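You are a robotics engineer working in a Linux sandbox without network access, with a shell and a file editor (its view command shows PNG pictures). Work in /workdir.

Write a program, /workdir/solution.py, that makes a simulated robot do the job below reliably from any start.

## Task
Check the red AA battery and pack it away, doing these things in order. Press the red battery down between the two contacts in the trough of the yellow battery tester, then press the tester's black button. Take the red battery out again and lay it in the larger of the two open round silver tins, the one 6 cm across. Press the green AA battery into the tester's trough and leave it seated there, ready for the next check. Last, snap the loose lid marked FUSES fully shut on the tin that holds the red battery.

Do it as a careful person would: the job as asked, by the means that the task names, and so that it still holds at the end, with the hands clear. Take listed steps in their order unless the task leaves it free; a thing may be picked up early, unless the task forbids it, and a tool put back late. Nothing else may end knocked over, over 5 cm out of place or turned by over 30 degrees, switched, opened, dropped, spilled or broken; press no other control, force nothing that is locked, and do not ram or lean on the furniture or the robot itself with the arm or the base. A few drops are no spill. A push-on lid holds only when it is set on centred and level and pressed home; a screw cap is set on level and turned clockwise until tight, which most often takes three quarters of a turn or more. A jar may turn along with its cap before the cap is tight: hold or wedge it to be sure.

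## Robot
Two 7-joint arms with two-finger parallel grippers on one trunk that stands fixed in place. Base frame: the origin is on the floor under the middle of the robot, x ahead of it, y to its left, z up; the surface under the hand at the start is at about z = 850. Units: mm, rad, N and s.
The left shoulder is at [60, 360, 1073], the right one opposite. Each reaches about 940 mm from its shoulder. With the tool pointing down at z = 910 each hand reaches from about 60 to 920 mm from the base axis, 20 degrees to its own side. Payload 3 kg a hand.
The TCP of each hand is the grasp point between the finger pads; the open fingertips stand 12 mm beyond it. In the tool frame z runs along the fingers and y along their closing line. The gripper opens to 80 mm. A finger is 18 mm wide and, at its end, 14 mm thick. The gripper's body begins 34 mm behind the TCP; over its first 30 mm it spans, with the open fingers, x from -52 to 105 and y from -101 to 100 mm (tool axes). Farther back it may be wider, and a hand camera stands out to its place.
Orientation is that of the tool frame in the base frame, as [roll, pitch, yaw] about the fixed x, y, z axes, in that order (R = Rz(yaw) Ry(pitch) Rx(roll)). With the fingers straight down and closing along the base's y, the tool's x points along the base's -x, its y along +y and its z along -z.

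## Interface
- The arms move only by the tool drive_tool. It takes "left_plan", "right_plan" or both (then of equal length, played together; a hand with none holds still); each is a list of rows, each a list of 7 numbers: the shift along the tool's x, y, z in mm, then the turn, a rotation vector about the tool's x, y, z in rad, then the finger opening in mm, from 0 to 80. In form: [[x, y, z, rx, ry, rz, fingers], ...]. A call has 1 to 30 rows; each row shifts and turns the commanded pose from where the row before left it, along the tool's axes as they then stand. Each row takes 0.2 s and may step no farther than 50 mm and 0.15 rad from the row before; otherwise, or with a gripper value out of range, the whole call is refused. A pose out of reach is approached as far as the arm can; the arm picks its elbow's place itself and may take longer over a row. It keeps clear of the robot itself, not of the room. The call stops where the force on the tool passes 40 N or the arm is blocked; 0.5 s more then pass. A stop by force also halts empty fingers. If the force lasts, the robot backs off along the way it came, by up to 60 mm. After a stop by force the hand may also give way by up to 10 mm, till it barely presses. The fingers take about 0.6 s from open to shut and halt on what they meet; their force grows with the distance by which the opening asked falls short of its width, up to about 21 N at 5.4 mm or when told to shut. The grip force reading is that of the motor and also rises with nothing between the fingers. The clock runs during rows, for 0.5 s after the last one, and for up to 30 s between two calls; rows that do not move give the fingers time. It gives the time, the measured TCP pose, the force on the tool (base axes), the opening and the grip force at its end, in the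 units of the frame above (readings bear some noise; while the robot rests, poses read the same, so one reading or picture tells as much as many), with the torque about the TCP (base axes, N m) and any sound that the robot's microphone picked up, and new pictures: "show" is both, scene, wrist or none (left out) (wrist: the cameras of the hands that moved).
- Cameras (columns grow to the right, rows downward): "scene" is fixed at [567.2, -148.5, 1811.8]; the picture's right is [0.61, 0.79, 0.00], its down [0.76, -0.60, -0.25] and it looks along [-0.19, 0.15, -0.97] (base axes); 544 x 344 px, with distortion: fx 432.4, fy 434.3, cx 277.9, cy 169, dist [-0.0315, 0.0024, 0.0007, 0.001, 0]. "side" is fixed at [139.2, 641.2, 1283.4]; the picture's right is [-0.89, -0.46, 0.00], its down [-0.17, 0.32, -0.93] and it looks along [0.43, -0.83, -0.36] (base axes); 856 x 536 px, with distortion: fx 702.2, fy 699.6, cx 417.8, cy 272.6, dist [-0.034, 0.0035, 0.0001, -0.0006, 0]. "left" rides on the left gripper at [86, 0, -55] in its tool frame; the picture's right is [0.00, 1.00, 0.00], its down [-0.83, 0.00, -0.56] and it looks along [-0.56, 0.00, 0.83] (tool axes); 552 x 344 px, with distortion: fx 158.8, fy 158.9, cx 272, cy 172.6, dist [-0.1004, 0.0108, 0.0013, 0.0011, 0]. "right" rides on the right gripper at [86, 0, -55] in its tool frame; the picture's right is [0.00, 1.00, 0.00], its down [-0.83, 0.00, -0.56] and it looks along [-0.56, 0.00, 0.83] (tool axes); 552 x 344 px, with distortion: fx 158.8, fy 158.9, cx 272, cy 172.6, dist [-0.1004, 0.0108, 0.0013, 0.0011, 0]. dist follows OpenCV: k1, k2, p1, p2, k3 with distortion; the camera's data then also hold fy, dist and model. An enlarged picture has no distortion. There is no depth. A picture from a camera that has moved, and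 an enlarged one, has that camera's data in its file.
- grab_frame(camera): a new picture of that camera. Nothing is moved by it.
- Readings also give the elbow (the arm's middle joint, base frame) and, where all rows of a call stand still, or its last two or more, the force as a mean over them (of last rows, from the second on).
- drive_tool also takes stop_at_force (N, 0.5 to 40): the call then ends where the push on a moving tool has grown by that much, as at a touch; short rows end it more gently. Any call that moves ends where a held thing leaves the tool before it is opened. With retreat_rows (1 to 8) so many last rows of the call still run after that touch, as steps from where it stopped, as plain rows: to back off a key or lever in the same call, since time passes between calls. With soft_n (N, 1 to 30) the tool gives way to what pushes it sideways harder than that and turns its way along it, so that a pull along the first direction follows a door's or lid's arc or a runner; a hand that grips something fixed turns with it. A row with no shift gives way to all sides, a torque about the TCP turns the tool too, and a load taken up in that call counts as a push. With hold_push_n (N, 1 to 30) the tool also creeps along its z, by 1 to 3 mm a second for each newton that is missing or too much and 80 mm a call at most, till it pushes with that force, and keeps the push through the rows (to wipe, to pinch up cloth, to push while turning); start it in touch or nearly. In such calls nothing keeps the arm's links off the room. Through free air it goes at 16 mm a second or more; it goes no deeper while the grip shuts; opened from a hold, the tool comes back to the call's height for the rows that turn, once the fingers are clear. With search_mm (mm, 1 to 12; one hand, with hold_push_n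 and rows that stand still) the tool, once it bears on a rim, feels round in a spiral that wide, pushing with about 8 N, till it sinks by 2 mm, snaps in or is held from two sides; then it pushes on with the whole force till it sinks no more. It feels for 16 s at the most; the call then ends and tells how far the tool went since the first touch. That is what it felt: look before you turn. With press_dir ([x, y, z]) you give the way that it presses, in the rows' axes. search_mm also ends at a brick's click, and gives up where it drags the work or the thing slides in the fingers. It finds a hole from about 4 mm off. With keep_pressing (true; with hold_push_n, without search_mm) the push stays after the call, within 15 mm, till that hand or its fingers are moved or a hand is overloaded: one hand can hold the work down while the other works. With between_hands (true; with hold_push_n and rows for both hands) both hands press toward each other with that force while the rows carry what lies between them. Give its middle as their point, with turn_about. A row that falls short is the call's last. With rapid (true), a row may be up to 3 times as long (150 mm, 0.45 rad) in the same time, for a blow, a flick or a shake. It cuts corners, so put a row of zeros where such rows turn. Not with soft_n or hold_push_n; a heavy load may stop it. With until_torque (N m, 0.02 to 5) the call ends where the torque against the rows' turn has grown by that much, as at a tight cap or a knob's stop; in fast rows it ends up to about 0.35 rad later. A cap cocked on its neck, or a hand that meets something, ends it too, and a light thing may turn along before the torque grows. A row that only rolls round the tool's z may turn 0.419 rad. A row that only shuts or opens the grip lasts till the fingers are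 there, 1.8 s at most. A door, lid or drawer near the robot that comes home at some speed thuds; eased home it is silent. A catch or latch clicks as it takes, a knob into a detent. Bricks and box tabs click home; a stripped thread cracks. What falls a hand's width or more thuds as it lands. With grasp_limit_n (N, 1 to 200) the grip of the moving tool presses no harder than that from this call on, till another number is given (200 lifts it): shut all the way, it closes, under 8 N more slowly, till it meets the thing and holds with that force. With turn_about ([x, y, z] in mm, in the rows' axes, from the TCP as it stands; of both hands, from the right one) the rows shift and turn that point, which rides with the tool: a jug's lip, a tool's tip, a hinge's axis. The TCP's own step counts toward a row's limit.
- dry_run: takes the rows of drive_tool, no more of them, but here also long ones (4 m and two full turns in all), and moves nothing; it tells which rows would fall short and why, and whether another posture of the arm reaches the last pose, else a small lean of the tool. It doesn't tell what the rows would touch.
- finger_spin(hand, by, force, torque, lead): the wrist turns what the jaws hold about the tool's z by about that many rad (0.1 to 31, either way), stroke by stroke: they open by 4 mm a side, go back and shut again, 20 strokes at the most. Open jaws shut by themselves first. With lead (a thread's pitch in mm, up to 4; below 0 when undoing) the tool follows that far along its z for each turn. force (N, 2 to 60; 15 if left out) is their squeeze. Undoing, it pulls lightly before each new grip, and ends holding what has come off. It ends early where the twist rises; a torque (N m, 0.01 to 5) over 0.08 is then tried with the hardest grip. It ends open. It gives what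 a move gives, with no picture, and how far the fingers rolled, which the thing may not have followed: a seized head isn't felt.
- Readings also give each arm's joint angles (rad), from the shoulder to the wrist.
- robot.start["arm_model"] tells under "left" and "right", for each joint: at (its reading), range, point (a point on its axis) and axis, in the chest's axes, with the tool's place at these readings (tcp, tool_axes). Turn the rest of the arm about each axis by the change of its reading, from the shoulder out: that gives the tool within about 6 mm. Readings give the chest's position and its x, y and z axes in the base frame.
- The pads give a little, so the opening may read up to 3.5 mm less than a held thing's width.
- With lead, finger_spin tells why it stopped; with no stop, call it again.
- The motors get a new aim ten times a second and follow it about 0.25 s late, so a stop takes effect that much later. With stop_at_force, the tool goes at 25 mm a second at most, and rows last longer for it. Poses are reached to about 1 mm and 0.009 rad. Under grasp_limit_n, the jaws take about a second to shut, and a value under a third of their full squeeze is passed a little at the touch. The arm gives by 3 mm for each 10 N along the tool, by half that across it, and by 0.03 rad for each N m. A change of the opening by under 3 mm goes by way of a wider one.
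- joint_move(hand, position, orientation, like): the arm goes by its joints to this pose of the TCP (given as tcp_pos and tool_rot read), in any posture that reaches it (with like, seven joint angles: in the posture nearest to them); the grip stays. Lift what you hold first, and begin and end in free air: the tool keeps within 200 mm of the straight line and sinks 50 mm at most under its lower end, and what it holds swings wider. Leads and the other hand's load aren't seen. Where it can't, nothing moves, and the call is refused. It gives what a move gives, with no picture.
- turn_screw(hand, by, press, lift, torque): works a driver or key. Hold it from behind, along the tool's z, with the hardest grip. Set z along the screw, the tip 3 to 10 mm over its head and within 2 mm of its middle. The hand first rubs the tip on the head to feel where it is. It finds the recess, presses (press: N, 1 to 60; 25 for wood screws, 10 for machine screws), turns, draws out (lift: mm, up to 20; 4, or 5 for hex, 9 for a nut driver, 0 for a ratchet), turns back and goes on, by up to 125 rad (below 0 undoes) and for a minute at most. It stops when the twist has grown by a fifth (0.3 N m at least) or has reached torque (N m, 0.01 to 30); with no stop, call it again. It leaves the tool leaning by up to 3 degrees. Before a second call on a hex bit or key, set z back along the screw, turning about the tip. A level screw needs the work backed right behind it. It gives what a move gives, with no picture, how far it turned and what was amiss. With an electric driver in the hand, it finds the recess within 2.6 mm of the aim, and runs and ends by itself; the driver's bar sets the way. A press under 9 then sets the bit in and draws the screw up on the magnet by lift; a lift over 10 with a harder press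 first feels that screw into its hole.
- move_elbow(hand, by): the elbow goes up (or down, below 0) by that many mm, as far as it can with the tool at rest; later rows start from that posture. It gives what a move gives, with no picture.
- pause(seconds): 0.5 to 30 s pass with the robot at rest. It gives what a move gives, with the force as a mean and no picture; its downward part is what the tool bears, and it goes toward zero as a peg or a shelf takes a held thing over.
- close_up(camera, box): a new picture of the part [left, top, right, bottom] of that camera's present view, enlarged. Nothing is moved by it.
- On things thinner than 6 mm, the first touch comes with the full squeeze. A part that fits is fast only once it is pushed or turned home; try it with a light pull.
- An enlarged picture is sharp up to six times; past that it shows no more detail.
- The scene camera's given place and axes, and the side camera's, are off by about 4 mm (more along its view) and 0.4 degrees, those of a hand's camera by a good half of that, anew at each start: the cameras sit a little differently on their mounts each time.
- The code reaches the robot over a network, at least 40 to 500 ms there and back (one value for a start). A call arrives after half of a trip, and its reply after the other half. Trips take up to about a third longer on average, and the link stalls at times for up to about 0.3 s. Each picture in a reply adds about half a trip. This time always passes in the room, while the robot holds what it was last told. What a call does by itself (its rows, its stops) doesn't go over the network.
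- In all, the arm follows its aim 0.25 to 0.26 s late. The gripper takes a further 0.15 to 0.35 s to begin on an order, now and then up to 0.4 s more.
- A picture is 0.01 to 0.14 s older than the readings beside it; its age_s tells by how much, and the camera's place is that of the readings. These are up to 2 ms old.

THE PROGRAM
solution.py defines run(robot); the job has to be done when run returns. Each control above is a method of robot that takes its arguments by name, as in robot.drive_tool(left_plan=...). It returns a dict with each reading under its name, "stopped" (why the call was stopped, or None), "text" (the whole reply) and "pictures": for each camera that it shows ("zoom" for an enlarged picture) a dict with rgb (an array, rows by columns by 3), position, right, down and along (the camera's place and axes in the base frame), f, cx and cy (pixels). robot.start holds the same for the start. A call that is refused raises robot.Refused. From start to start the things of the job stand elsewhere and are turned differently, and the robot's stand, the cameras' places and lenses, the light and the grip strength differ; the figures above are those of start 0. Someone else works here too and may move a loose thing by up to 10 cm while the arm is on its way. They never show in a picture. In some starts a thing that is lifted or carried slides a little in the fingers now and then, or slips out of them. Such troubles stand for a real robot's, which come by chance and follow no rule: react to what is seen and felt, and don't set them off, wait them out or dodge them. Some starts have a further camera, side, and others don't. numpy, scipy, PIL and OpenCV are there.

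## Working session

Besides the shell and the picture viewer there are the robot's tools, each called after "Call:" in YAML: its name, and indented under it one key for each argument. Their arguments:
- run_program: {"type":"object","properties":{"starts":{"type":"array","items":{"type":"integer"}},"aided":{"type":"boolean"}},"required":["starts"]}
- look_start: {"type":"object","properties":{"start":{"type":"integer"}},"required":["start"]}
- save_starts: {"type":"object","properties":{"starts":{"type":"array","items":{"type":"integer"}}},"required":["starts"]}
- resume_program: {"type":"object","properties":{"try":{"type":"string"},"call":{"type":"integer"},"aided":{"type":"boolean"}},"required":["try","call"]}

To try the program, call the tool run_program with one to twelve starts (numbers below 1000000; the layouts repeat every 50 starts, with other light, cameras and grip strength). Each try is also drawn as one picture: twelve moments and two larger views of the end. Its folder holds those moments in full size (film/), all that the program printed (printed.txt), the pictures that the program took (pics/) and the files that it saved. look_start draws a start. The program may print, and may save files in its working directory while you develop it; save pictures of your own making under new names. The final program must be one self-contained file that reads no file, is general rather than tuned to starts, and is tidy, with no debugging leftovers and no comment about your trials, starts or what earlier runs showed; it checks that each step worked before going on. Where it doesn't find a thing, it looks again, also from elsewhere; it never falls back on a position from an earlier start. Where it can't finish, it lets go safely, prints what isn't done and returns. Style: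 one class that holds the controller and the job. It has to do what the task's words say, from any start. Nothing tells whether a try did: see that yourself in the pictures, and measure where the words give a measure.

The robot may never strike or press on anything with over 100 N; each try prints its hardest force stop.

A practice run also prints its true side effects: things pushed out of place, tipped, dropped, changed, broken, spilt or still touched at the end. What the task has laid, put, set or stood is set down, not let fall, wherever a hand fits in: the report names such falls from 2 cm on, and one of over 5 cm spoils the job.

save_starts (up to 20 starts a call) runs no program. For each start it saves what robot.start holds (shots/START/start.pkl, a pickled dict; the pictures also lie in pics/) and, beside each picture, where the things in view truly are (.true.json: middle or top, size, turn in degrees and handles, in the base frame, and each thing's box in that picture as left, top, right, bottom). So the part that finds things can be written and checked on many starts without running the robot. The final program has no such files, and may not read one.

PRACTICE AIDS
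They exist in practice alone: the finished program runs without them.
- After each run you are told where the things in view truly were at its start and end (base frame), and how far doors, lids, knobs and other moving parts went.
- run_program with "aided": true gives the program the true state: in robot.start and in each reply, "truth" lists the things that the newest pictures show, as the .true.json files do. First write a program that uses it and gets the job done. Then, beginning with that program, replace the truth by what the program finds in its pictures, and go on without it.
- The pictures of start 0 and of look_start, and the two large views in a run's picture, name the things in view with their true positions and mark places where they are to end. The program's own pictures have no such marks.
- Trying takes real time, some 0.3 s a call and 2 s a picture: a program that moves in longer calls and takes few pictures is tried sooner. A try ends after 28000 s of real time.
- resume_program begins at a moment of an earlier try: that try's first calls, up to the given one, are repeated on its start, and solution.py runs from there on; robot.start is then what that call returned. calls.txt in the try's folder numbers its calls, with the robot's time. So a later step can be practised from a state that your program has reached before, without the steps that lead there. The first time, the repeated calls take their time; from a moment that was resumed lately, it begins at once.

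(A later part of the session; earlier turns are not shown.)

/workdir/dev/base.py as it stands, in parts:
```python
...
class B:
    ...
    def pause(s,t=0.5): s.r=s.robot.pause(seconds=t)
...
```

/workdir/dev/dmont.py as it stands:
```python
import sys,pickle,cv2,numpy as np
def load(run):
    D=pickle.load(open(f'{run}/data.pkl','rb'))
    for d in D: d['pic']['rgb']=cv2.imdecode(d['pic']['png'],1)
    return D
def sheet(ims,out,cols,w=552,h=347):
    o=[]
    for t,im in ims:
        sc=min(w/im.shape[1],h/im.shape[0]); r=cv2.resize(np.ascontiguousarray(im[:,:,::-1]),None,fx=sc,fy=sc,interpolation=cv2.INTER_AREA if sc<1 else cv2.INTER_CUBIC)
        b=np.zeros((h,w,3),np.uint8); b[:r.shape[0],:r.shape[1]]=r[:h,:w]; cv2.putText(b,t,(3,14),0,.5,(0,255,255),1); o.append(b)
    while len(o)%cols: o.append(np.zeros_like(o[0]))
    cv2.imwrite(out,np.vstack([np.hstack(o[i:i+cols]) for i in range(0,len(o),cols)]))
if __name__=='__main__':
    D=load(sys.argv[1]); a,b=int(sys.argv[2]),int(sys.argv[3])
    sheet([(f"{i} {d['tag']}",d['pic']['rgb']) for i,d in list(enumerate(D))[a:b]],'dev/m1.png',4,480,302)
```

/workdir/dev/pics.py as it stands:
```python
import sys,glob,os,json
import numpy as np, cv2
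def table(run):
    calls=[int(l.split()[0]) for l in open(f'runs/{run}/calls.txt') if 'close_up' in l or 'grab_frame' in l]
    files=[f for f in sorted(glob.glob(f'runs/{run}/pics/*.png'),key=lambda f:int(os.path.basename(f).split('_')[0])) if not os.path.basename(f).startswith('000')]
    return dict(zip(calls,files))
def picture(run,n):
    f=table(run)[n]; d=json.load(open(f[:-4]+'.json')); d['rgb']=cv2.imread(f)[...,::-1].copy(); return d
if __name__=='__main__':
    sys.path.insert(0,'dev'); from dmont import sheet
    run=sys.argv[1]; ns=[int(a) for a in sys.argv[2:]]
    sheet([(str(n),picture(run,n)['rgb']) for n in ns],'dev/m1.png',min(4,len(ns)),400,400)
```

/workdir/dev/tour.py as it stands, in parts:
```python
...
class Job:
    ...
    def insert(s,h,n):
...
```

View /workdir/dev/m1.png

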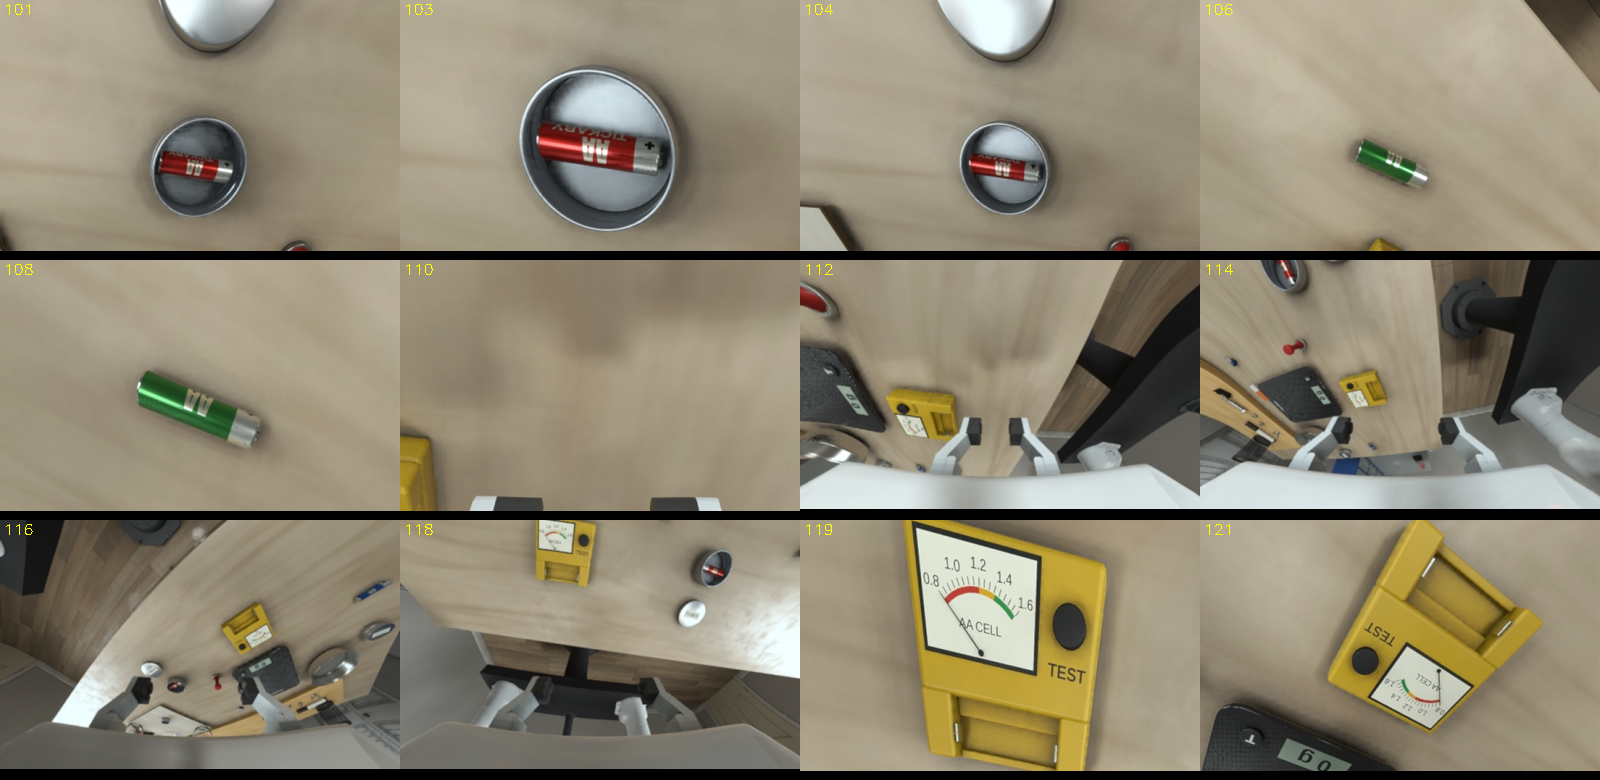

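```bash
cd /workdir; cat > solution.py <<'E'
import numpy as np
from scipy.spatial.transform import Rotation


def run(robot):
    r = robot.pause(seconds=0.5)
    target = np.array([595.0, -51.0, 909.0])
    start = np.array(r["right_tcp_pos"], float)
    step = Rotation.from_euler("xyz", r["right_tool_rot"]).inv().apply((target - start) / 5)
    for k in range(10):
        row = [*map(float, step * (k < 5)), 0, 0, 0, 80]
        r = robot.drive_tool(right_plan=[row], show="both")
        cells = [t["centre"] for t in r["truth"] if t["name"] == "aa battery" and t["centre"][0] < 700]
        heard = [l for l in r["text"].splitlines() if "heard" in l]
        print(r["time"], r["right_tcp_pos"], r["right_force"], cells, heard)
E
```

```text
(no output)
```

Call:
resume_program:
  try: "032_start38"
  call: 108
  aided: true

```text
start 38: the program ran to its end; ended at 197 s after 11 calls; force stops 0; side effects: cell on the floor; picture: runs/033_start38/film.png
truly, at the start (base frame, mm): aa battery middle [657.0, 194.0, 857.0], turned -109.0 degrees; cell tester trough top [661.0, 20.0, 862.0], turned -90.0 degrees; cell tester test button middle [715.0, -11.0, 876.0], slid to -0.0 (shut 0.0, open 5.0); fuse tin middle [730.0, -248.0, 862.0], turned -141.0 degrees; aa battery middle [595.0, -51.0, 857.0], turned -82.0 degrees; fuse tin lid middle [640.0, -260.0, 856.0], turned -90.0 degrees; cell tester spring contact middle [661.0, 50.0, 869.0], slid to -0.0 (shut 0.0, open 1.0); aa battery middle [787.0, 300.0, 857.0], turned -82.0 degrees; cell tester middle [694.0, 20.0, 862.0], turned -90.0 degrees; pick-up magnet middle [790.0, -130.0, 872.0], turned -90.0 degrees; screw tin lid middle [930.0, 325.0, 867.0], turned -90.0 degrees; silver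 disc tin middle [887.0, -478.0, 871.0], turned -90.0 degrees
truly, at the end (base frame, mm): aa battery middle [730.0, -248.0, 861.0], turned -89.0 degrees; cell tester trough top [662.0, 20.0, 862.0], turned -90.0 degrees; cell tester test button middle [716.0, -11.0, 876.0], slid to -0.0 (shut 0.0, open 5.0); fuse tin middle [732.0, -247.0, 862.0], turned -136.0 degrees; aa battery middle [377.0, -147.0, 7.0], turned -66.0 degrees; cell tester spring contact middle [662.0, 50.0, 869.0], slid to -0.0 (shut 0.0, open 1.0); cell tester middle [695.0, 20.0, 862.0], turned -90.0 degrees; pick-up magnet middle [790.0, -130.0, 872.0], turned -90.0 degrees; fuse tin lid middle [640.0, -260.0, 856.0], turned -90.0 degrees; kitchen scale tare button middle [814.0, -55.0, 869.0], slid to -0.0 (shut 0.0, open 2.0); kitchen scale middle [900.0, 0.0, 859.0], turned -90.0 degrees; aa battery middle [787.0, 300.0, 857.0], turned -82.0 degrees; paint brush middle [630.0, 700.0, 788.0], turned -86.0 degrees; eraser middle [1035.0, -55.0, 856.0], turned -82.0 degrees; steel parts dish middle [975.0, 185.0, 871.0], turned -90.0 degrees
truly, parts that move: cell tester test button slides from 0 (shut) to 5 (open) mm: -0 at the start, -0 to 5 on the way, -0 at the end; cell tester spring contact slides from 0 (shut) to 1 (open) mm: -0 at the start, -0 to 0.2 on the way, -0 at the end; kitchen scale tare button slides from 0 (shut) to 2 (open) mm: -0 at the start, -0 to -0 on the way, -0 at the end
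184.3 [621.9, -10.1, 941.5] [0.5, -0.1, -0.4] [[595.0, -51.0, 857.0]] []
185.7 [614.7, -20.2, 932.6] [-0.2, 0.0, 0.2] [[595.0, -51.0, 857.0]] []
187.1 [608.7, -29.6, 925.5] [0.4, -0.4, -0.3] [[588.0, -56.0, 857.0]] []
188.5 [602.1, -40.3, 918.0] [-0.9, 0.4, 0.1] [[433.0, -119.0, 8.0]] ['heard: thud, thud']
189.9 [595.1, -49.8, 909.4] [-0.2, 0.8, 0.0] [[377.0, -147.0, 7.0]] []
191.3 [595.6, -49.4, 909.8] [-0.6, -1.4, -0.2] [[377.0, -147.0, 7.0]] []
192.6 [595.6, -49.4, 909.9] [0.1, 0.7, -0.3] [[377.0, -147.0, 7.0]] []
194.0 [595.6, -49.4, 909.9] [0.8, 0.4, 0.7] [[377.0, -147.0, 7.0]] []
195.4 [595.6, -49.4, 909.9] [-0.8, 0.3, 0.2] [[377.0, -147.0, 7.0]] []
196.8 [595.6, -49.5, 909.9] [-0.6, -0.7, 0.1] [[377.0, -147.0, 7.0]] []
```

```bash
cd /workdir; cp dev/main_v4.py solution.py; cmp solution.py runs/032_start30/solution.py && echo restored
```

```text
restored
```

```bash
cd /workdir; cat > dev/ends.py <<'E'
import sys,glob; sys.path.insert(0,'dev')
import pics,cv2,numpy as np
from dmont import sheet
items=[]
for r in sorted(glob.glob(f'runs/{sys.argv[1]}_*')):
    r=r.split('/')[1]
    if 'NOT done' in open(f'runs/{r}/printed.txt').read(): continue
    T=pics.table(r); ns=sorted(T)
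    items+=[(r[4:]+' lid',pics.picture(r,ns[-4])['rgb']),(r[4:]+' green',pics.picture(r,ns[-2])['rgb'])]
sheet(items,'dev/m1.png',6,260,170)
E
python3 dev/ends.py 032
```

```text
(no output)
```

View /workdir/dev/m1.png

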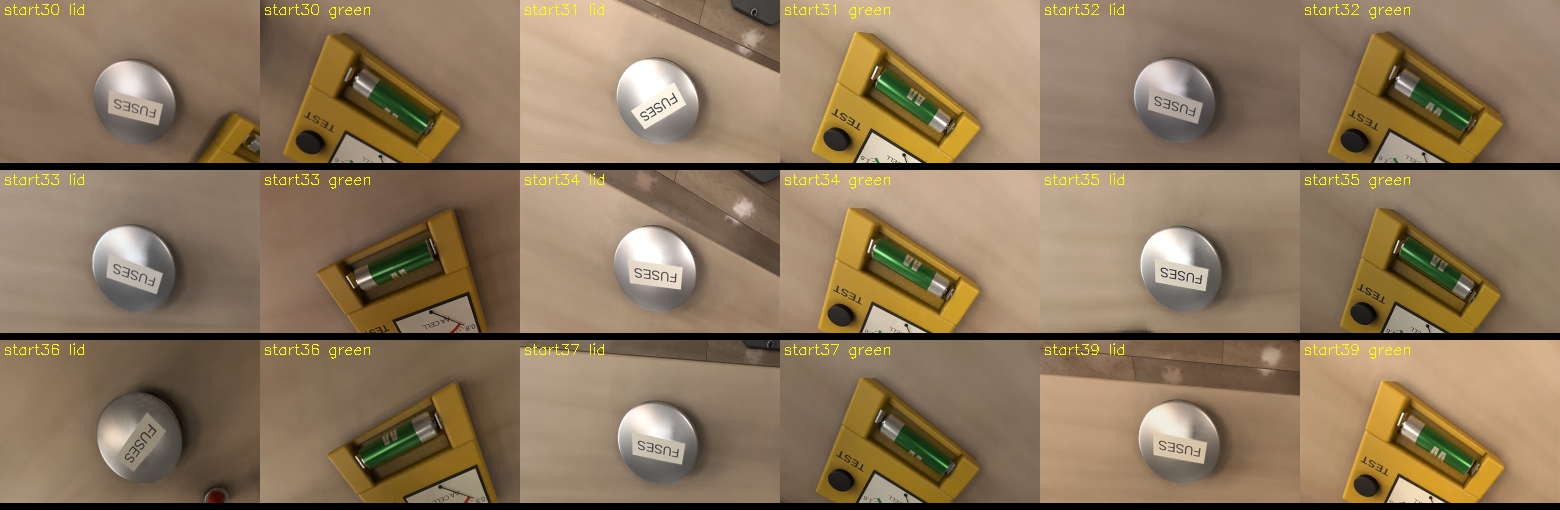

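Call:
run_program:
  starts: [40,41,42,43,44,45,46,47,48,49]

```text
start 40: the program ran to its end; ended at 225 s after 160 calls; force stops 1, the hardest at 40 N; side effects: none; picture: runs/034_start40/film.png
truly, at the start (base frame, mm): aa battery middle [589.0, 177.0, 857.0], turned -94.0 degrees; cell tester trough top [611.0, 70.0, 862.0], turned -90.0 degrees; cell tester test button middle [665.0, 39.0, 876.0], slid to -0.0 (shut 0.0, open 5.0); fuse tin middle [492.0, -102.0, 862.0], turned -75.0 degrees; aa battery middle [561.0, -21.0, 857.0], turned 145.0 degrees; cell tester spring contact middle [611.0, 100.0, 869.0], slid to -0.0 (shut 0.0, open 1.0); fuse tin lid middle [590.0, -210.0, 856.0], turned -90.0 degrees; cell tester middle [644.0, 70.0, 862.0], turned -90.0 degrees; kitchen scale tare button middle [764.0, -5.0, 869.0], slid to -0.0 (shut 0.0, open 2.0); aa battery middle [737.0, 350.0, 857.0], turned -82.0 degrees; pick-up magnet middle [740.0, -80.0, 872.0], turned -90.0 degrees; silver disc tin middle [837.0, -428.0, 871.0], turned -90.0 degrees; kitchen scale middle [850.0, 50.0, 859.0], turned -90.0 degrees
truly, at the end (base frame, mm): aa battery middle [497.0, -101.0, 861.0], turned -90.0 degrees; cell tester trough top [613.0, 69.0, 862.0], turned -90.0 degrees; cell tester test button middle [666.0, 38.0, 876.0], slid to -0.0 (shut 0.0, open 5.0); fuse tin middle [499.0, -101.0, 862.0], turned -75.0 degrees; aa battery middle [613.0, 71.0, 869.0], turned 90.0 degrees; paint brush middle [580.0, 750.0, 788.0], turned -86.0 degrees
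truly, parts that move: cell tester test button slides from 0 (shut) to 5 (open) mm: -0 at the start, -0 to 5 on the way, -0 at the end; cell tester spring contact slides from 0 (shut) to 1 (open) mm: -0 at the start, -0 to 0.2 on the way, -0 at the end; kitchen scale tare button slides from 0 (shut) to 2 (open) mm: -0 at the start, -0 to -0 on the way, -0 at the end; cell tester plunger contact slides from 0 (shut) to 7 (open) mm: 0 at the start, 0 to 5.2 on the way, 0 at the end; blue binder clip jaw turns from 0 (shut) to 38 (open) degrees: -0 at the start, -0 to -0 on the way, -0 at the end; blue binder clip lever turns from 0 (shut) to 160 (open) degrees: -0 at the start, -0 to -0 on the way, -0 at the end; blue binder clip lever turns from 0 (shut) to 160 (open) degrees: -0 at the start, -0 to -0 on the way, -0 at the end; blue binder clip lever turns from 0 (shut) to 160 (open) degrees: -0 at the start, -0 to -0 on the way, -0 at the end
Done: seat the red battery in the tester and press the button
Done: lay the red battery in the large tin
Done: seat the green battery in the tester
Done: snap the lid shut on the tin
Done: confirm that the green battery is still seated

start 41: the program ran to its end; ended at 245 s after 164 calls; force stops 0; side effects: none; picture: runs/034_start41/film.png
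truly, at the start (base frame, mm): aa battery middle [660.0, 204.0, 857.0], turned -123.0 degrees; cell tester trough top [661.0, 120.0, 862.0], turned -90.0 degrees; cell tester test button middle [715.0, 89.0, 876.0], slid to -0.0 (shut 0.0, open 5.0); fuse tin middle [742.0, -109.0, 862.0], turned 161.0 degrees; aa battery middle [589.0, 34.0, 857.0], turned 57.0 degrees; cell tester middle [694.0, 120.0, 862.0], turned -90.0 degrees; aa battery middle [787.0, 400.0, 857.0], turned -82.0 degrees; fuse tin lid middle [640.0, -160.0, 856.0], turned -90.0 degrees; kitchen scale tare button middle [814.0, 45.0, 869.0], slid to -0.0 (shut 0.0, open 2.0); screw tin lid middle [930.0, 425.0, 867.0], turned -90.0 degrees; screw tin middle [930.0, 425.0, 861.0], turned -90.0 degrees; kitchen scale middle [900.0, 100.0, 859.0], turned -90.0 degrees
truly, at the end (base frame, mm): aa battery middle [751.0, -106.0, 861.0], turned -89.0 degrees; cell tester trough top [663.0, 120.0, 862.0], turned -90.0 degrees; cell tester test button middle [716.0, 89.0, 876.0], slid to -0.0 (shut 0.0, open 5.0); fuse tin middle [749.0, -107.0, 862.0], turned 161.0 degrees; aa battery middle [662.0, 120.0, 869.0], turned 89.0 degrees
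truly, parts that move: cell tester test button slides from 0 (shut) to 5 (open) mm: -0 at the start, -0 to 5 on the way, -0 at the end; kitchen scale tare button slides from 0 (shut) to 2 (open) mm: -0 at the start, -0 to -0 on the way, -0 at the end; cell tester spring contact slides from 0 (shut) to 1 (open) mm: -0 at the start, -0 to 0.2 on the way, -0 at the end; cell tester plunger contact slides from 0 (shut) to 7 (open) mm: 0 at the start, 0 to 5.2 on the way, 0 at the end; blue binder clip jaw turns from 0 (shut) to 38 (open) degrees: -0 at the start, -0 to -0 on the way, -0 at the end; large binder clip jaw turns from 0 (shut) to 38 (open) degrees: -0 at the start, -0 to -0 on the way, -0 at the end; blue binder clip lever turns from 0 (shut) to 160 (open) degrees: -0 at the start, -0 to -0 on the way, -0 at the end; blue binder clip lever turns from 0 (shut) to 160 (open) degrees: -0 at the start, -0 to -0 on the way, -0 at the end
Done: seat the red battery in the tester and press the button
Done: lay the red battery in the large tin
Done: seat the green battery in the tester
Done: snap the lid shut on the tin
Done: confirm that the green battery is still seated

start 42: the program ran to its end; ended at 271 s after 162 calls; force stops 0; side effects: none; picture: runs/034_start42/film.png
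truly, at the start (base frame, mm): aa battery middle [536.0, 303.0, 857.0], turned -175.0 degrees; cell tester trough top [561.0, 70.0, 862.0], turned -90.0 degrees; cell tester test button middle [615.0, 39.0, 876.0], slid to -0.0 (shut 0.0, open 5.0); fuse tin middle [629.0, -304.0, 862.0], turned -140.0 degrees; aa battery middle [473.0, -28.0, 857.0], turned 88.0 degrees; fuse tin lid middle [540.0, -210.0, 856.0], turned -90.0 degrees; cell tester plunger contact middle [561.0, 38.0, 869.0], slid to 0.0 (shut 0.0, open 7.0); cell tester middle [594.0, 70.0, 862.0], turned -90.0 degrees; pick-up magnet middle [690.0, -80.0, 872.0], turned -90.0 degrees; aa battery middle [687.0, 350.0, 857.0], turned -82.0 degrees; kitchen scale tare button middle [714.0, -5.0, 869.0], slid to -0.0 (shut 0.0, open 2.0); silver disc tin middle [787.0, -428.0, 871.0], turned -90.0 degrees; kitchen scale middle [800.0, 50.0, 859.0], turned -90.0 degrees
truly, at the end (base frame, mm): aa battery middle [636.0, -304.0, 861.0], turned 92.0 degrees; cell tester trough top [563.0, 70.0, 862.0], turned -91.0 degrees; cell tester test button middle [616.0, 38.0, 876.0], slid to -0.0 (shut 0.0, open 5.0); fuse tin middle [639.0, -303.0, 862.0], turned -135.0 degrees; aa battery middle [565.0, 72.0, 869.0], turned 89.0 degrees; paint brush middle [530.0, 750.0, 788.0], turned -86.0 degrees; fuse tin lid middle [640.0, -303.0, 871.0], turned -102.0 degrees; glass bowl middle [749.0, -634.0, 890.0], turned -90.0 degrees; aa battery middle [687.0, 350.0, 857.0], turned -82.0 degrees; small binder clip jaw middle [769.0, -647.0, 879.0], turned to -0.0 degrees (shut 0.0, open 38.0)
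truly, parts that move: cell tester test button slides from 0 (shut) to 5 (open) mm: -0 at the start, -0 to 5 on the way, -0 at the end; cell tester plunger contact slides from 0 (shut) to 7 (open) mm: 0 at the start, 0 to 5.2 on the way, 0 at the end; kitchen scale tare button slides from 0 (shut) to 2 (open) mm: -0 at the start, -0 to -0 on the way, -0 at the end; cell tester spring contact slides from 0 (shut) to 1 (open) mm: -0 at the start, -0 to 0.2 on the way, -0 at the end; small binder clip jaw turns from 0 (shut) to 38 (open) degrees: -0 at the start, -0 to -0 on the way, -0 at the end; top right parts cabinet drawer slides from 0 (shut) to 125 (open) mm: 0 at the start, 0 to 0 on the way, 0 at the end; blue binder clip jaw turns from 0 (shut) to 38 (open) degrees: -0 at the start, -0 to -0 on the way, -0 at the end; bend of the ribbon cable turns from -80 (shut) to 80 (open) degrees: 0 at the start, 0 to 0 on the way, 0 at the end
Done: seat the red battery in the tester and press the button
Done: lay the red battery in the large tin
Done: seat the green battery in the tester
Done: snap the lid shut on the tin
Done: confirm that the green battery is still seated

start 43: the program ran to its end; ended at 223 s after 162 calls; force stops 0; side effects: none; picture: runs/034_start43/film.png
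truly, at the start (base frame, mm): aa battery middle [655.0, 171.0, 857.0], turned 63.0 degrees; cell tester trough top [661.0, 70.0, 862.0], turned -90.0 degrees; cell tester test button middle [715.0, 39.0, 876.0], slid to -0.0 (shut 0.0, open 5.0); fuse tin middle [757.0, -183.0, 862.0], turned 118.0 degrees; aa battery middle [598.0, -22.0, 857.0], turned 177.0 degrees; cell tester spring contact middle [661.0, 100.0, 869.0], slid to -0.0 (shut 0.0, open 1.0); fuse tin lid middle [640.0, -210.0, 856.0], turned -90.0 degrees; cell tester middle [694.0, 70.0, 862.0], turned -90.0 degrees; aa battery middle [787.0, 350.0, 857.0], turned -82.0 degrees; kitchen scale tare button middle [814.0, -5.0, 869.0], slid to -0.0 (shut 0.0, open 2.0)
truly, at the end (base frame, mm): aa battery middle [765.0, -181.0, 861.0], turned 90.0 degrees; cell tester trough top [662.0, 70.0, 862.0], turned -90.0 degrees; cell tester test button middle [715.0, 39.0, 876.0], slid to -0.0 (shut 0.0, open 5.0); fuse tin middle [763.0, -181.0, 862.0], turned 119.0 degrees; aa battery middle [661.0, 70.0, 869.0], turned -90.0 degrees; paint brush middle [630.0, 750.0, 788.0], turned -86.0 degrees
truly, parts that move: cell tester test button slides from 0 (shut) to 5 (open) mm: -0 at the start, -0 to 5 on the way, -0 at the end; cell tester spring contact slides from 0 (shut) to 1 (open) mm: -0 at the start, -0 to 0.2 on the way, -0 at the end; kitchen scale tare button slides from 0 (shut) to 2 (open) mm: -0 at the start, -0 to -0 on the way, -0 at the end; cell tester plunger contact slides from 0 (shut) to 7 (open) mm: 0 at the start, 0 to 5.2 on the way, 0 at the end; blue binder clip jaw turns from 0 (shut) to 38 (open) degrees: -0 at the start, -0 to -0 on the way, -0 at the end; blue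 binder clip lever turns from 0 (shut) to 160 (open) degrees: -0 at the start, -0 to -0 on the way, -0 at the end; blue binder clip lever turns from 0 (shut) to 160 (open) degrees: -0 at the start, -0 to -0 on the way, -0 at the end
Done: seat the red battery in the tester and press the button
Done: lay the red battery in the large tin
Done: seat the green battery in the tester
Done: snap the lid shut on the tin
Done: confirm that the green battery is still seated

start 44: the program ran to its end; ended at 275 s after 170 calls; force stops 0; side effects: none; picture: runs/034_start44/film.png
truly, at the start (base frame, mm): aa battery middle [550.0, 224.0, 857.0], turned 63.0 degrees; cell tester trough top [561.0, 70.0, 862.0], turned -90.0 degrees; cell tester test button middle [615.0, 39.0, 876.0], slid to -0.0 (shut 0.0, open 5.0); fuse tin middle [633.0, -284.0, 862.0], turned -75.0 degrees; aa battery middle [497.0, -11.0, 857.0], turned -171.0 degrees; fuse tin lid middle [540.0, -210.0, 856.0], turned -90.0 degrees; cell tester spring contact middle [561.0, 100.0, 869.0], slid to -0.0 (shut 0.0, open 1.0); cell tester middle [594.0, 70.0, 862.0], turned -90.0 degrees; silver disc tin middle [787.0, -428.0, 871.0], turned -90.0 degrees; pick-up magnet middle [690.0, -80.0, 872.0], turned -90.0 degrees; aa battery middle [687.0, 350.0, 857.0], turned -82.0 degrees; kitchen scale tare button middle [714.0, -5.0, 869.0], slid to -0.0 (shut 0.0, open 2.0)
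truly, at the end (base frame, mm): aa battery middle [641.0, -285.0, 861.0], turned 91.0 degrees; cell tester trough top [563.0, 71.0, 862.0], turned -91.0 degrees; cell tester test button middle [616.0, 39.0, 876.0], slid to -0.0 (shut 0.0, open 5.0); fuse tin middle [642.0, -284.0, 862.0], turned -73.0 degrees; aa battery middle [564.0, 71.0, 869.0], turned -90.0 degrees; paint brush middle [530.0, 750.0, 788.0], turned -86.0 degrees; glass bowl middle [749.0, -634.0, 890.0], turned -90.0 degrees; fuse tin lid middle [642.0, -284.0, 870.0], turned -100.0 degrees; aa battery middle [687.0, 350.0, 857.0], turned -82.0 degrees
truly, parts that move: cell tester test button slides from 0 (shut) to 5 (open) mm: -0 at the start, -0 to 5 on the way, -0 at the end; cell tester spring contact slides from 0 (shut) to 1 (open) mm: -0 at the start, -0 to 0.2 on the way, -0 at the end; kitchen scale tare button slides from 0 (shut) to 2 (open) mm: -0 at the start, -0 to -0 on the way, -0 at the end; cell tester plunger contact slides from 0 (shut) to 7 (open) mm: 0 at the start, 0 to 5.2 on the way, 0 at the end; blue binder clip jaw turns from 0 (shut) to 38 (open) degrees: -0 at the start, -0 to -0 on the way, -0 at the end; blue binder clip lever turns from 0 (shut) to 160 (open) degrees: -0 at the start, -0 to -0 on the way, -0 at the end; blue binder clip lever turns from 0 (shut) to 160 (open) degrees: -0 at the start, -0 to -0 on the way, -0 at the end; blue binder clip lever turns from 0 (shut) to 160 (open) degrees: -0 at the start, -0 to -0 on the way, -0 at the end
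Done: seat the red battery in the tester and press the button
Setback: red: slipped out of the fingers
Done: lay the red battery in the large tin
Done: seat the green battery in the tester
Done: snap the lid shut on the tin
Done: confirm that the green battery is still seated

start 45: the program ran to its end; ended at 262 s after 162 calls; force stops 0; side effects: none; picture: runs/034_start45/film.png
truly, at the start (base frame, mm): aa battery middle [615.0, 277.0, 857.0], turned 98.0 degrees; cell tester trough top [611.0, 70.0, 862.0], turned -90.0 degrees; cell tester test button middle [665.0, 39.0, 876.0], slid to -0.0 (shut 0.0, open 5.0); fuse tin middle [611.0, -316.0, 862.0], turned -52.0 degrees; aa battery middle [572.0, -21.0, 857.0], turned 159.0 degrees; cell tester middle [644.0, 70.0, 862.0], turned -90.0 degrees; fuse tin lid middle [590.0, -210.0, 856.0], turned -90.0 degrees; kitchen scale tare button middle [764.0, -5.0, 869.0], slid to -0.0 (shut 0.0, open 2.0); pick-up magnet middle [740.0, -80.0, 872.0], turned -90.0 degrees; silver disc tin middle [837.0, -428.0, 871.0], turned -90.0 degrees; aa battery middle [737.0, 350.0, 857.0], turned -82.0 degrees; kitchen scale middle [850.0, 50.0, 859.0], turned -90.0 degrees; glass bowl middle [799.0, -634.0, 890.0], turned -90.0 degrees
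truly, at the end (base frame, mm): aa battery middle [616.0, -316.0, 861.0], turned 90.0 degrees; cell tester trough top [613.0, 70.0, 862.0], turned -90.0 degrees; cell tester test button middle [667.0, 39.0, 876.0], slid to -0.0 (shut 0.0, open 5.0); fuse tin middle [619.0, -316.0, 862.0], turned -52.0 degrees; aa battery middle [613.0, 70.0, 869.0], turned 90.0 degrees; fuse tin lid middle [619.0, -316.0, 871.0], turned -101.0 degrees; paint brush middle [580.0, 750.0, 788.0], turned -86.0 degrees
truly, parts that move: cell tester test button slides from 0 (shut) to 5 (open) mm: -0 at the start, -0 to 5 on the way, -0 at the end; kitchen scale tare button slides from 0 (shut) to 2 (open) mm: -0 at the start, -0 to -0 on the way, -0 at the end; cell tester plunger contact slides from 0 (shut) to 7 (open) mm: 0 at the start, 0 to 5.2 on the way, 0 at the end; cell tester spring contact slides from 0 (shut) to 1 (open) mm: -0 at the start, -0 to 0.2 on the way, -0 at the end; top right parts cabinet drawer slides from 0 (shut) to 125 (open) mm: 0 at the start, 0 to 0 on the way, 0 at the end; middle right parts cabinet drawer slides from 0 (shut) to 125 (open) mm: 0 at the start, 0 to 0 on the way, 0 at the end; bend of the ribbon cable turns from -80 (shut) to 80 (open) degrees: 0 at the start, 0 to 0 on the way, 0 at the end; blue binder clip lever turns from 0 (shut) to 160 (open) degrees: -0 at the start, -0 to -0 on the way, -0 at the end
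Done: seat the red battery in the tester and press the button
Done: lay the red battery in the large tin
Done: seat the green battery in the tester
Done: snap the lid shut on the tin
Done: confirm that the green battery is still seated

start 46: the program ran to its end; ended at 257 s after 162 calls; force stops 0; side effects: none; picture: runs/034_start46/film.png
truly, at the start (base frame, mm): aa battery middle [553.0, 203.0, 857.0], turned -90.0 degrees; cell tester trough top [561.0, 20.0, 862.0], turned -90.0 degrees; cell tester test button middle [615.0, -11.0, 876.0], slid to -0.0 (shut 0.0, open 5.0); fuse tin middle [432.0, -170.0, 862.0], turned -64.0 degrees; aa battery middle [488.0, -77.0, 857.0], turned 94.0 degrees; cell tester middle [594.0, 20.0, 862.0], turned -90.0 degrees; cell tester plunger contact middle [561.0, -12.0, 869.0], slid to 0.0 (shut 0.0, open 7.0); aa battery middle [687.0, 300.0, 857.0], turned -82.0 degrees; kitchen scale tare button middle [714.0, -55.0, 869.0], slid to -0.0 (shut 0.0, open 2.0); fuse tin lid middle [540.0, -260.0, 856.0], turned -90.0 degrees; kitchen scale middle [800.0, 0.0, 859.0], turned -90.0 degrees; pick-up magnet middle [690.0, -130.0, 872.0], turned -90.0 degrees; steel parts dish middle [875.0, 185.0, 871.0], turned -90.0 degrees; screw tin lid middle [830.0, 325.0, 867.0], turned -90.0 degrees; screw tin middle [830.0, 325.0, 861.0], turned -90.0 degrees; silver disc tin middle [787.0, -478.0, 871.0], turned -90.0 degrees
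truly, at the end (base frame, mm): aa battery middle [436.0, -168.0, 861.0], turned -90.0 degrees; cell tester trough top [560.0, 18.0, 862.0], turned -90.0 degrees; cell tester test button middle [613.0, -13.0, 876.0], slid to -0.0 (shut 0.0, open 5.0); fuse tin middle [439.0, -168.0, 862.0], turned -65.0 degrees; aa battery middle [562.0, 19.0, 869.0], turned 90.0 degrees; paint brush middle [530.0, 700.0, 788.0], turned -86.0 degrees; glass bowl middle [749.0, -684.0, 890.0], turned -90.0 degrees; fuse tin lid middle [439.0, -168.0, 871.0], turned -97.0 degrees
truly, parts that move: cell tester test button slides from 0 (shut) to 5 (open) mm: -0 at the start, -0 to 5 on the way, -0 at the end; cell tester plunger contact slides from 0 (shut) to 7 (open) mm: 0 at the start, 0 to 5.2 on the way, 0 at the end; kitchen scale tare button slides from 0 (shut) to 2 (open) mm: -0 at the start, -0 to -0 on the way, -0 at the end; cell tester spring contact slides from 0 (shut) to 1 (open) mm: -0 at the start, -0 to 0.2 on the way, -0 at the end; blue binder clip jaw turns from 0 (shut) to 38 (open) degrees: -0 at the start, -0 to -0 on the way, -0 at the end
Done: seat the red battery in the tester and press the button
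Done: lay the red battery in the large tin
Done: seat the green battery in the tester
Done: snap the lid shut on the tin
Done: confirm that the green battery is still seated

start 47: the program ran to its end; ended at 314 s after 169 calls; force stops 0; side effects: none; picture: runs/034_start47/film.png
truly, at the start (base frame, mm): aa battery middle [543.0, 356.0, 857.0], turned -54.0 degrees; cell tester trough top [561.0, 120.0, 862.0], turned -90.0 degrees; cell tester test button middle [615.0, 89.0, 876.0], slid to -0.0 (shut 0.0, open 5.0); fuse tin middle [438.0, -77.0, 862.0], turned -119.0 degrees; aa battery middle [488.0, 30.0, 857.0], turned -146.0 degrees; fuse tin lid middle [540.0, -160.0, 856.0], turned -90.0 degrees; cell tester spring contact middle [561.0, 150.0, 869.0], slid to -0.0 (shut 0.0, open 1.0); cell tester middle [594.0, 120.0, 862.0], turned -90.0 degrees; pick-up magnet middle [690.0, -30.0, 872.0], turned -90.0 degrees; aa battery middle [687.0, 400.0, 857.0], turned -82.0 degrees; silver disc tin middle [787.0, -378.0, 871.0], turned -90.0 degrees; kitchen scale tare button middle [714.0, 45.0, 869.0], slid to -0.0 (shut 0.0, open 2.0); kitchen scale middle [800.0, 100.0, 859.0], turned -90.0 degrees
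truly, at the end (base frame, mm): aa battery middle [442.0, -82.0, 861.0], turned -54.0 degrees; cell tester trough top [563.0, 120.0, 862.0], turned -91.0 degrees; cell tester test button middle [616.0, 88.0, 876.0], slid to -0.0 (shut 0.0, open 5.0); fuse tin middle [443.0, -83.0, 862.0], turned -119.0 degrees; aa battery middle [563.0, 120.0, 869.0], turned -91.0 degrees; paint brush middle [530.0, 800.0, 788.0], turned -86.0 degrees; aa battery middle [687.0, 400.0, 857.0], turned -82.0 degrees; glass bowl middle [749.0, -584.0, 890.0], turned -90.0 degrees
truly, parts that move: cell tester test button slides from 0 (shut) to 5 (open) mm: -0 at the start, -0 to 5 on the way, -0 at the end; cell tester spring contact slides from 0 (shut) to 1 (open) mm: -0 at the start, -0 to 0.2 on the way, -0 at the end; kitchen scale tare button slides from 0 (shut) to 2 (open) mm: -0 at the start, -0 to -0 on the way, -0 at the end; cell tester plunger contact slides from 0 (shut) to 7 (open) mm: 0 at the start, 0 to 5.2 on the way, 0 at the end; top right parts cabinet drawer slides from 0 (shut) to 125 (open) mm: 0 at the start, 0 to 0 on the way, 0 at the end; middle right parts cabinet drawer slides from 0 (shut) to 125 (open) mm: 0 at the start, 0 to 0 on the way, 0 at the end
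Done: seat the red battery in the tester and press the button
Setback: red: nothing was felt under it
Done: lay the red battery in the large tin
Done: seat the green battery in the tester
Done: snap the lid shut on the tin
Done: confirm that the green battery is still seated

start 48: the program ran to its end; ended at 234 s after 172 calls; force stops 0; side effects: none; picture: runs/034_start48/film.png
truly, at the start (base frame, mm): aa battery middle [639.0, 163.0, 857.0], turned -162.0 degrees; cell tester trough top [661.0, 70.0, 862.0], turned -90.0 degrees; cell tester test button middle [715.0, 39.0, 876.0], slid to -0.0 (shut 0.0, open 5.0); fuse tin middle [700.0, -330.0, 862.0], turned 105.0 degrees; aa battery middle [613.0, -9.0, 857.0], turned 25.0 degrees; fuse tin lid middle [640.0, -210.0, 856.0], turned -90.0 degrees; cell tester plunger contact middle [661.0, 38.0, 869.0], slid to 0.0 (shut 0.0, open 7.0); cell tester middle [694.0, 70.0, 862.0], turned -90.0 degrees; kitchen scale tare button middle [814.0, -5.0, 869.0], slid to -0.0 (shut 0.0, open 2.0); pick-up magnet middle [790.0, -80.0, 872.0], turned -90.0 degrees; aa battery middle [787.0, 350.0, 857.0], turned -82.0 degrees; silver disc tin middle [887.0, -428.0, 871.0], turned -90.0 degrees; kitchen scale middle [900.0, 50.0, 859.0], turned -90.0 degrees; glass bowl middle [849.0, -634.0, 890.0], turned -90.0 degrees
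truly, at the end (base frame, mm): aa battery middle [708.0, -331.0, 861.0], turned 89.0 degrees; cell tester trough top [660.0, 70.0, 862.0], turned -90.0 degrees; cell tester test button middle [713.0, 39.0, 876.0], slid to -0.0 (shut 0.0, open 5.0); fuse tin middle [707.0, -330.0, 862.0], turned 103.0 degrees; aa battery middle [662.0, 69.0, 869.0], turned -90.0 degrees; paint brush middle [630.0, 750.0, 788.0], turned -86.0 degrees; fuse tin lid middle [707.0, -331.0, 871.0], turned -102.0 degrees
truly, parts that move: cell tester test button slides from 0 (shut) to 5 (open) mm: -0 at the start, -0 to 5 on the way, -0 at the end; cell tester plunger contact slides from 0 (shut) to 7 (open) mm: 0 at the start, 0 to 5.2 on the way, 0 at the end; kitchen scale tare button slides from 0 (shut) to 2 (open) mm: -0 at the start, -0 to -0 on the way, -0 at the end; cell tester spring contact slides from 0 (shut) to 1 (open) mm: -0 at the start, -0 to 0.2 on the way, -0 at the end; blue binder clip jaw turns from 0 (shut) to 38 (open) degrees: -0 at the start, -0 to -0 on the way, -0 at the end; blue binder clip lever turns from 0 (shut) to 160 (open) degrees: -0 at the start, -0 to -0 on the way, -0 at the end; bend of the ribbon cable turns from -80 (shut) to 80 (open) degrees: 0 at the start, 0 to 0 on the way, 0 at the end; blue binder clip lever turns from 0 (shut) to 160 (open) degrees: -0 at the start, -0 to -0 on the way, -0 at the end
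Done: seat the red battery in the tester and press the button
Done: lay the red battery in the large tin
Setback: green: it has been moved
Done: seat the green battery in the tester
Done: snap the lid shut on the tin
Done: confirm that the green battery is still seated

start 49: the program ran to its end; ended at 223 s after 149 calls; force stops 0; side effects: none; picture: runs/034_start49/film.png
truly, at the start (base frame, mm): aa battery middle [590.0, 211.0, 857.0], turned 67.0 degrees; cell tester trough top [611.0, 120.0, 862.0], turned -90.0 degrees; cell tester test button middle [665.0, 89.0, 876.0], slid to -0.0 (shut 0.0, open 5.0); fuse tin middle [566.0, -59.0, 862.0], turned 79.0 degrees; aa battery middle [541.0, 27.0, 857.0], turned 47.0 degrees; fuse tin lid middle [590.0, -160.0, 856.0], turned -90.0 degrees; cell tester spring contact middle [611.0, 150.0, 869.0], slid to -0.0 (shut 0.0, open 1.0); cell tester plunger contact middle [611.0, 88.0, 869.0], slid to 0.0 (shut 0.0, open 7.0); silver disc tin middle [837.0, -378.0, 871.0], turned -90.0 degrees; cell tester middle [644.0, 120.0, 862.0], turned -90.0 degrees; pick-up magnet middle [740.0, -30.0, 872.0], turned -90.0 degrees; kitchen scale tare button middle [764.0, 45.0, 869.0], slid to -0.0 (shut 0.0, open 2.0); glass bowl middle [799.0, -584.0, 890.0], turned -90.0 degrees; plywood base board middle [918.0, -445.0, 856.0], turned -85.0 degrees
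truly, at the end (base frame, mm): aa battery middle [573.0, -60.0, 861.0], turned 91.0 degrees; cell tester trough top [612.0, 120.0, 862.0], turned -90.0 degrees; cell tester test button middle [665.0, 89.0, 876.0], slid to -0.0 (shut 0.0, open 5.0); fuse tin middle [573.0, -61.0, 862.0], turned 82.0 degrees; aa battery middle [612.0, 121.0, 869.0], turned 89.0 degrees; paint brush middle [580.0, 800.0, 788.0], turned -86.0 degrees; aa battery middle [737.0, 400.0, 857.0], turned -82.0 degrees
truly, parts that move: cell tester test button slides from 0 (shut) to 5 (open) mm: -0 at the start, -0 to 5 on the way, -0 at the end; cell tester spring contact slides from 0 (shut) to 1 (open) mm: -0 at the start, -0 to 0.2 on the way, -0 at the end; cell tester plunger contact slides from 0 (shut) to 7 (open) mm: 0 at the start, 0 to 5.2 on the way, 0 at the end; kitchen scale tare button slides from 0 (shut) to 2 (open) mm: -0 at the start, -0 to -0 on the way, -0 at the end
Done: seat the red battery in the tester and press the button
Done: lay the red battery in the large tin
Done: seat the green battery in the tester
Done: snap the lid shut on the tin
Done: confirm that the green battery is still seated
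```

```bash
cd /workdir; cmp solution.py runs/034_start40/solution.py && cmp solution.py dev/main.py && echo "solution.py is the tested file"; ls runs/034_start40; grep -v "close_up\|grab_frame\|drive_tool$" runs/034_start40/calls.txt | head; cat runs/034_start40/printed.txt; python3 dev/ends.py 034
```

```text
solution.py is the tested file
calls.txt
film
film.png
pics
printed.txt
solution.py
Done: seat the red battery in the tester and press the button
Done: lay the red battery in the large tin
Done: seat the green battery in the tester
Done: snap the lid shut on the tin
Done: confirm that the green battery is still seated
```

View /workdir/dev/m1.png

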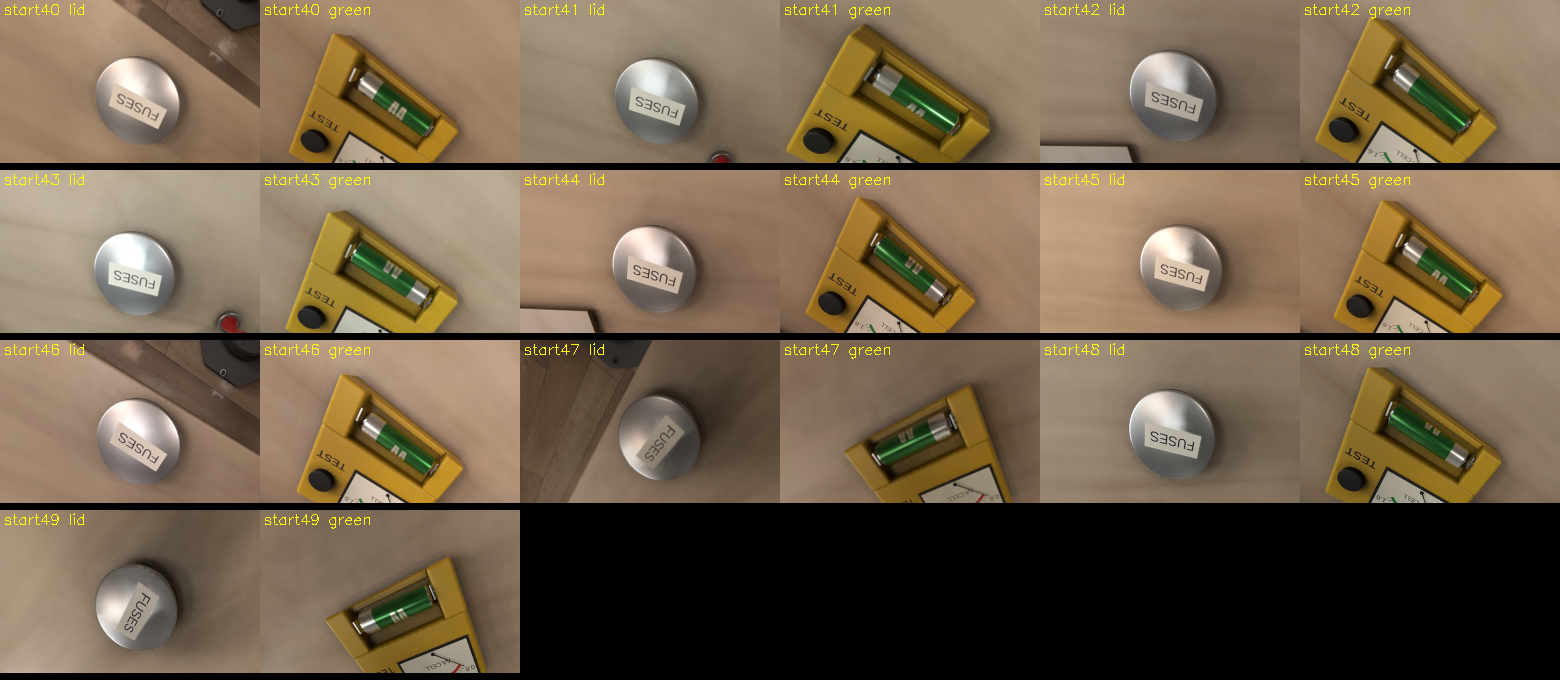

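```bash
cd /workdir && cmp solution.py dev/main_v4.py && echo same && ls && ls dev && cat dev/build.sh && wc -l solution.py
```

```text
same
__pycache__
dev
pics
runs
shots
solution.py
start0
base.py
build.sh
calsim.py
cam.py
cfg.py
cfg2.py
dmont.py
ends.py
faults.py
faults2.py
faults3.py
faults4.py
liddrop.py
m1.png
m2.png
main.py
main_v1.py
main_v2.py
main_v3.py
main_v4.py
mont.py
pics.py
reach2.py
replay.py
show.sh
stat.py
summ.py
summ2.py
t_bat.py
t_cal.py
t_dir.py
t_hand.py
t_hold.py
t_lid.py
t_lid2.py
t_lid3.py
t_mag.py
t_neg.py
t_pol.py
t_re.py
t_ring.py
t_scan.py
t_tilt.py
t_tin.py
t_word.py
t_y.py
tail.py
tour.py
vis.py
#!/bin/bash
cd /workdir
cat dev/main.py dev/tail.py $@ > solution.py
python3 -m py_compile solution.py && echo built
1109 solution.py
```

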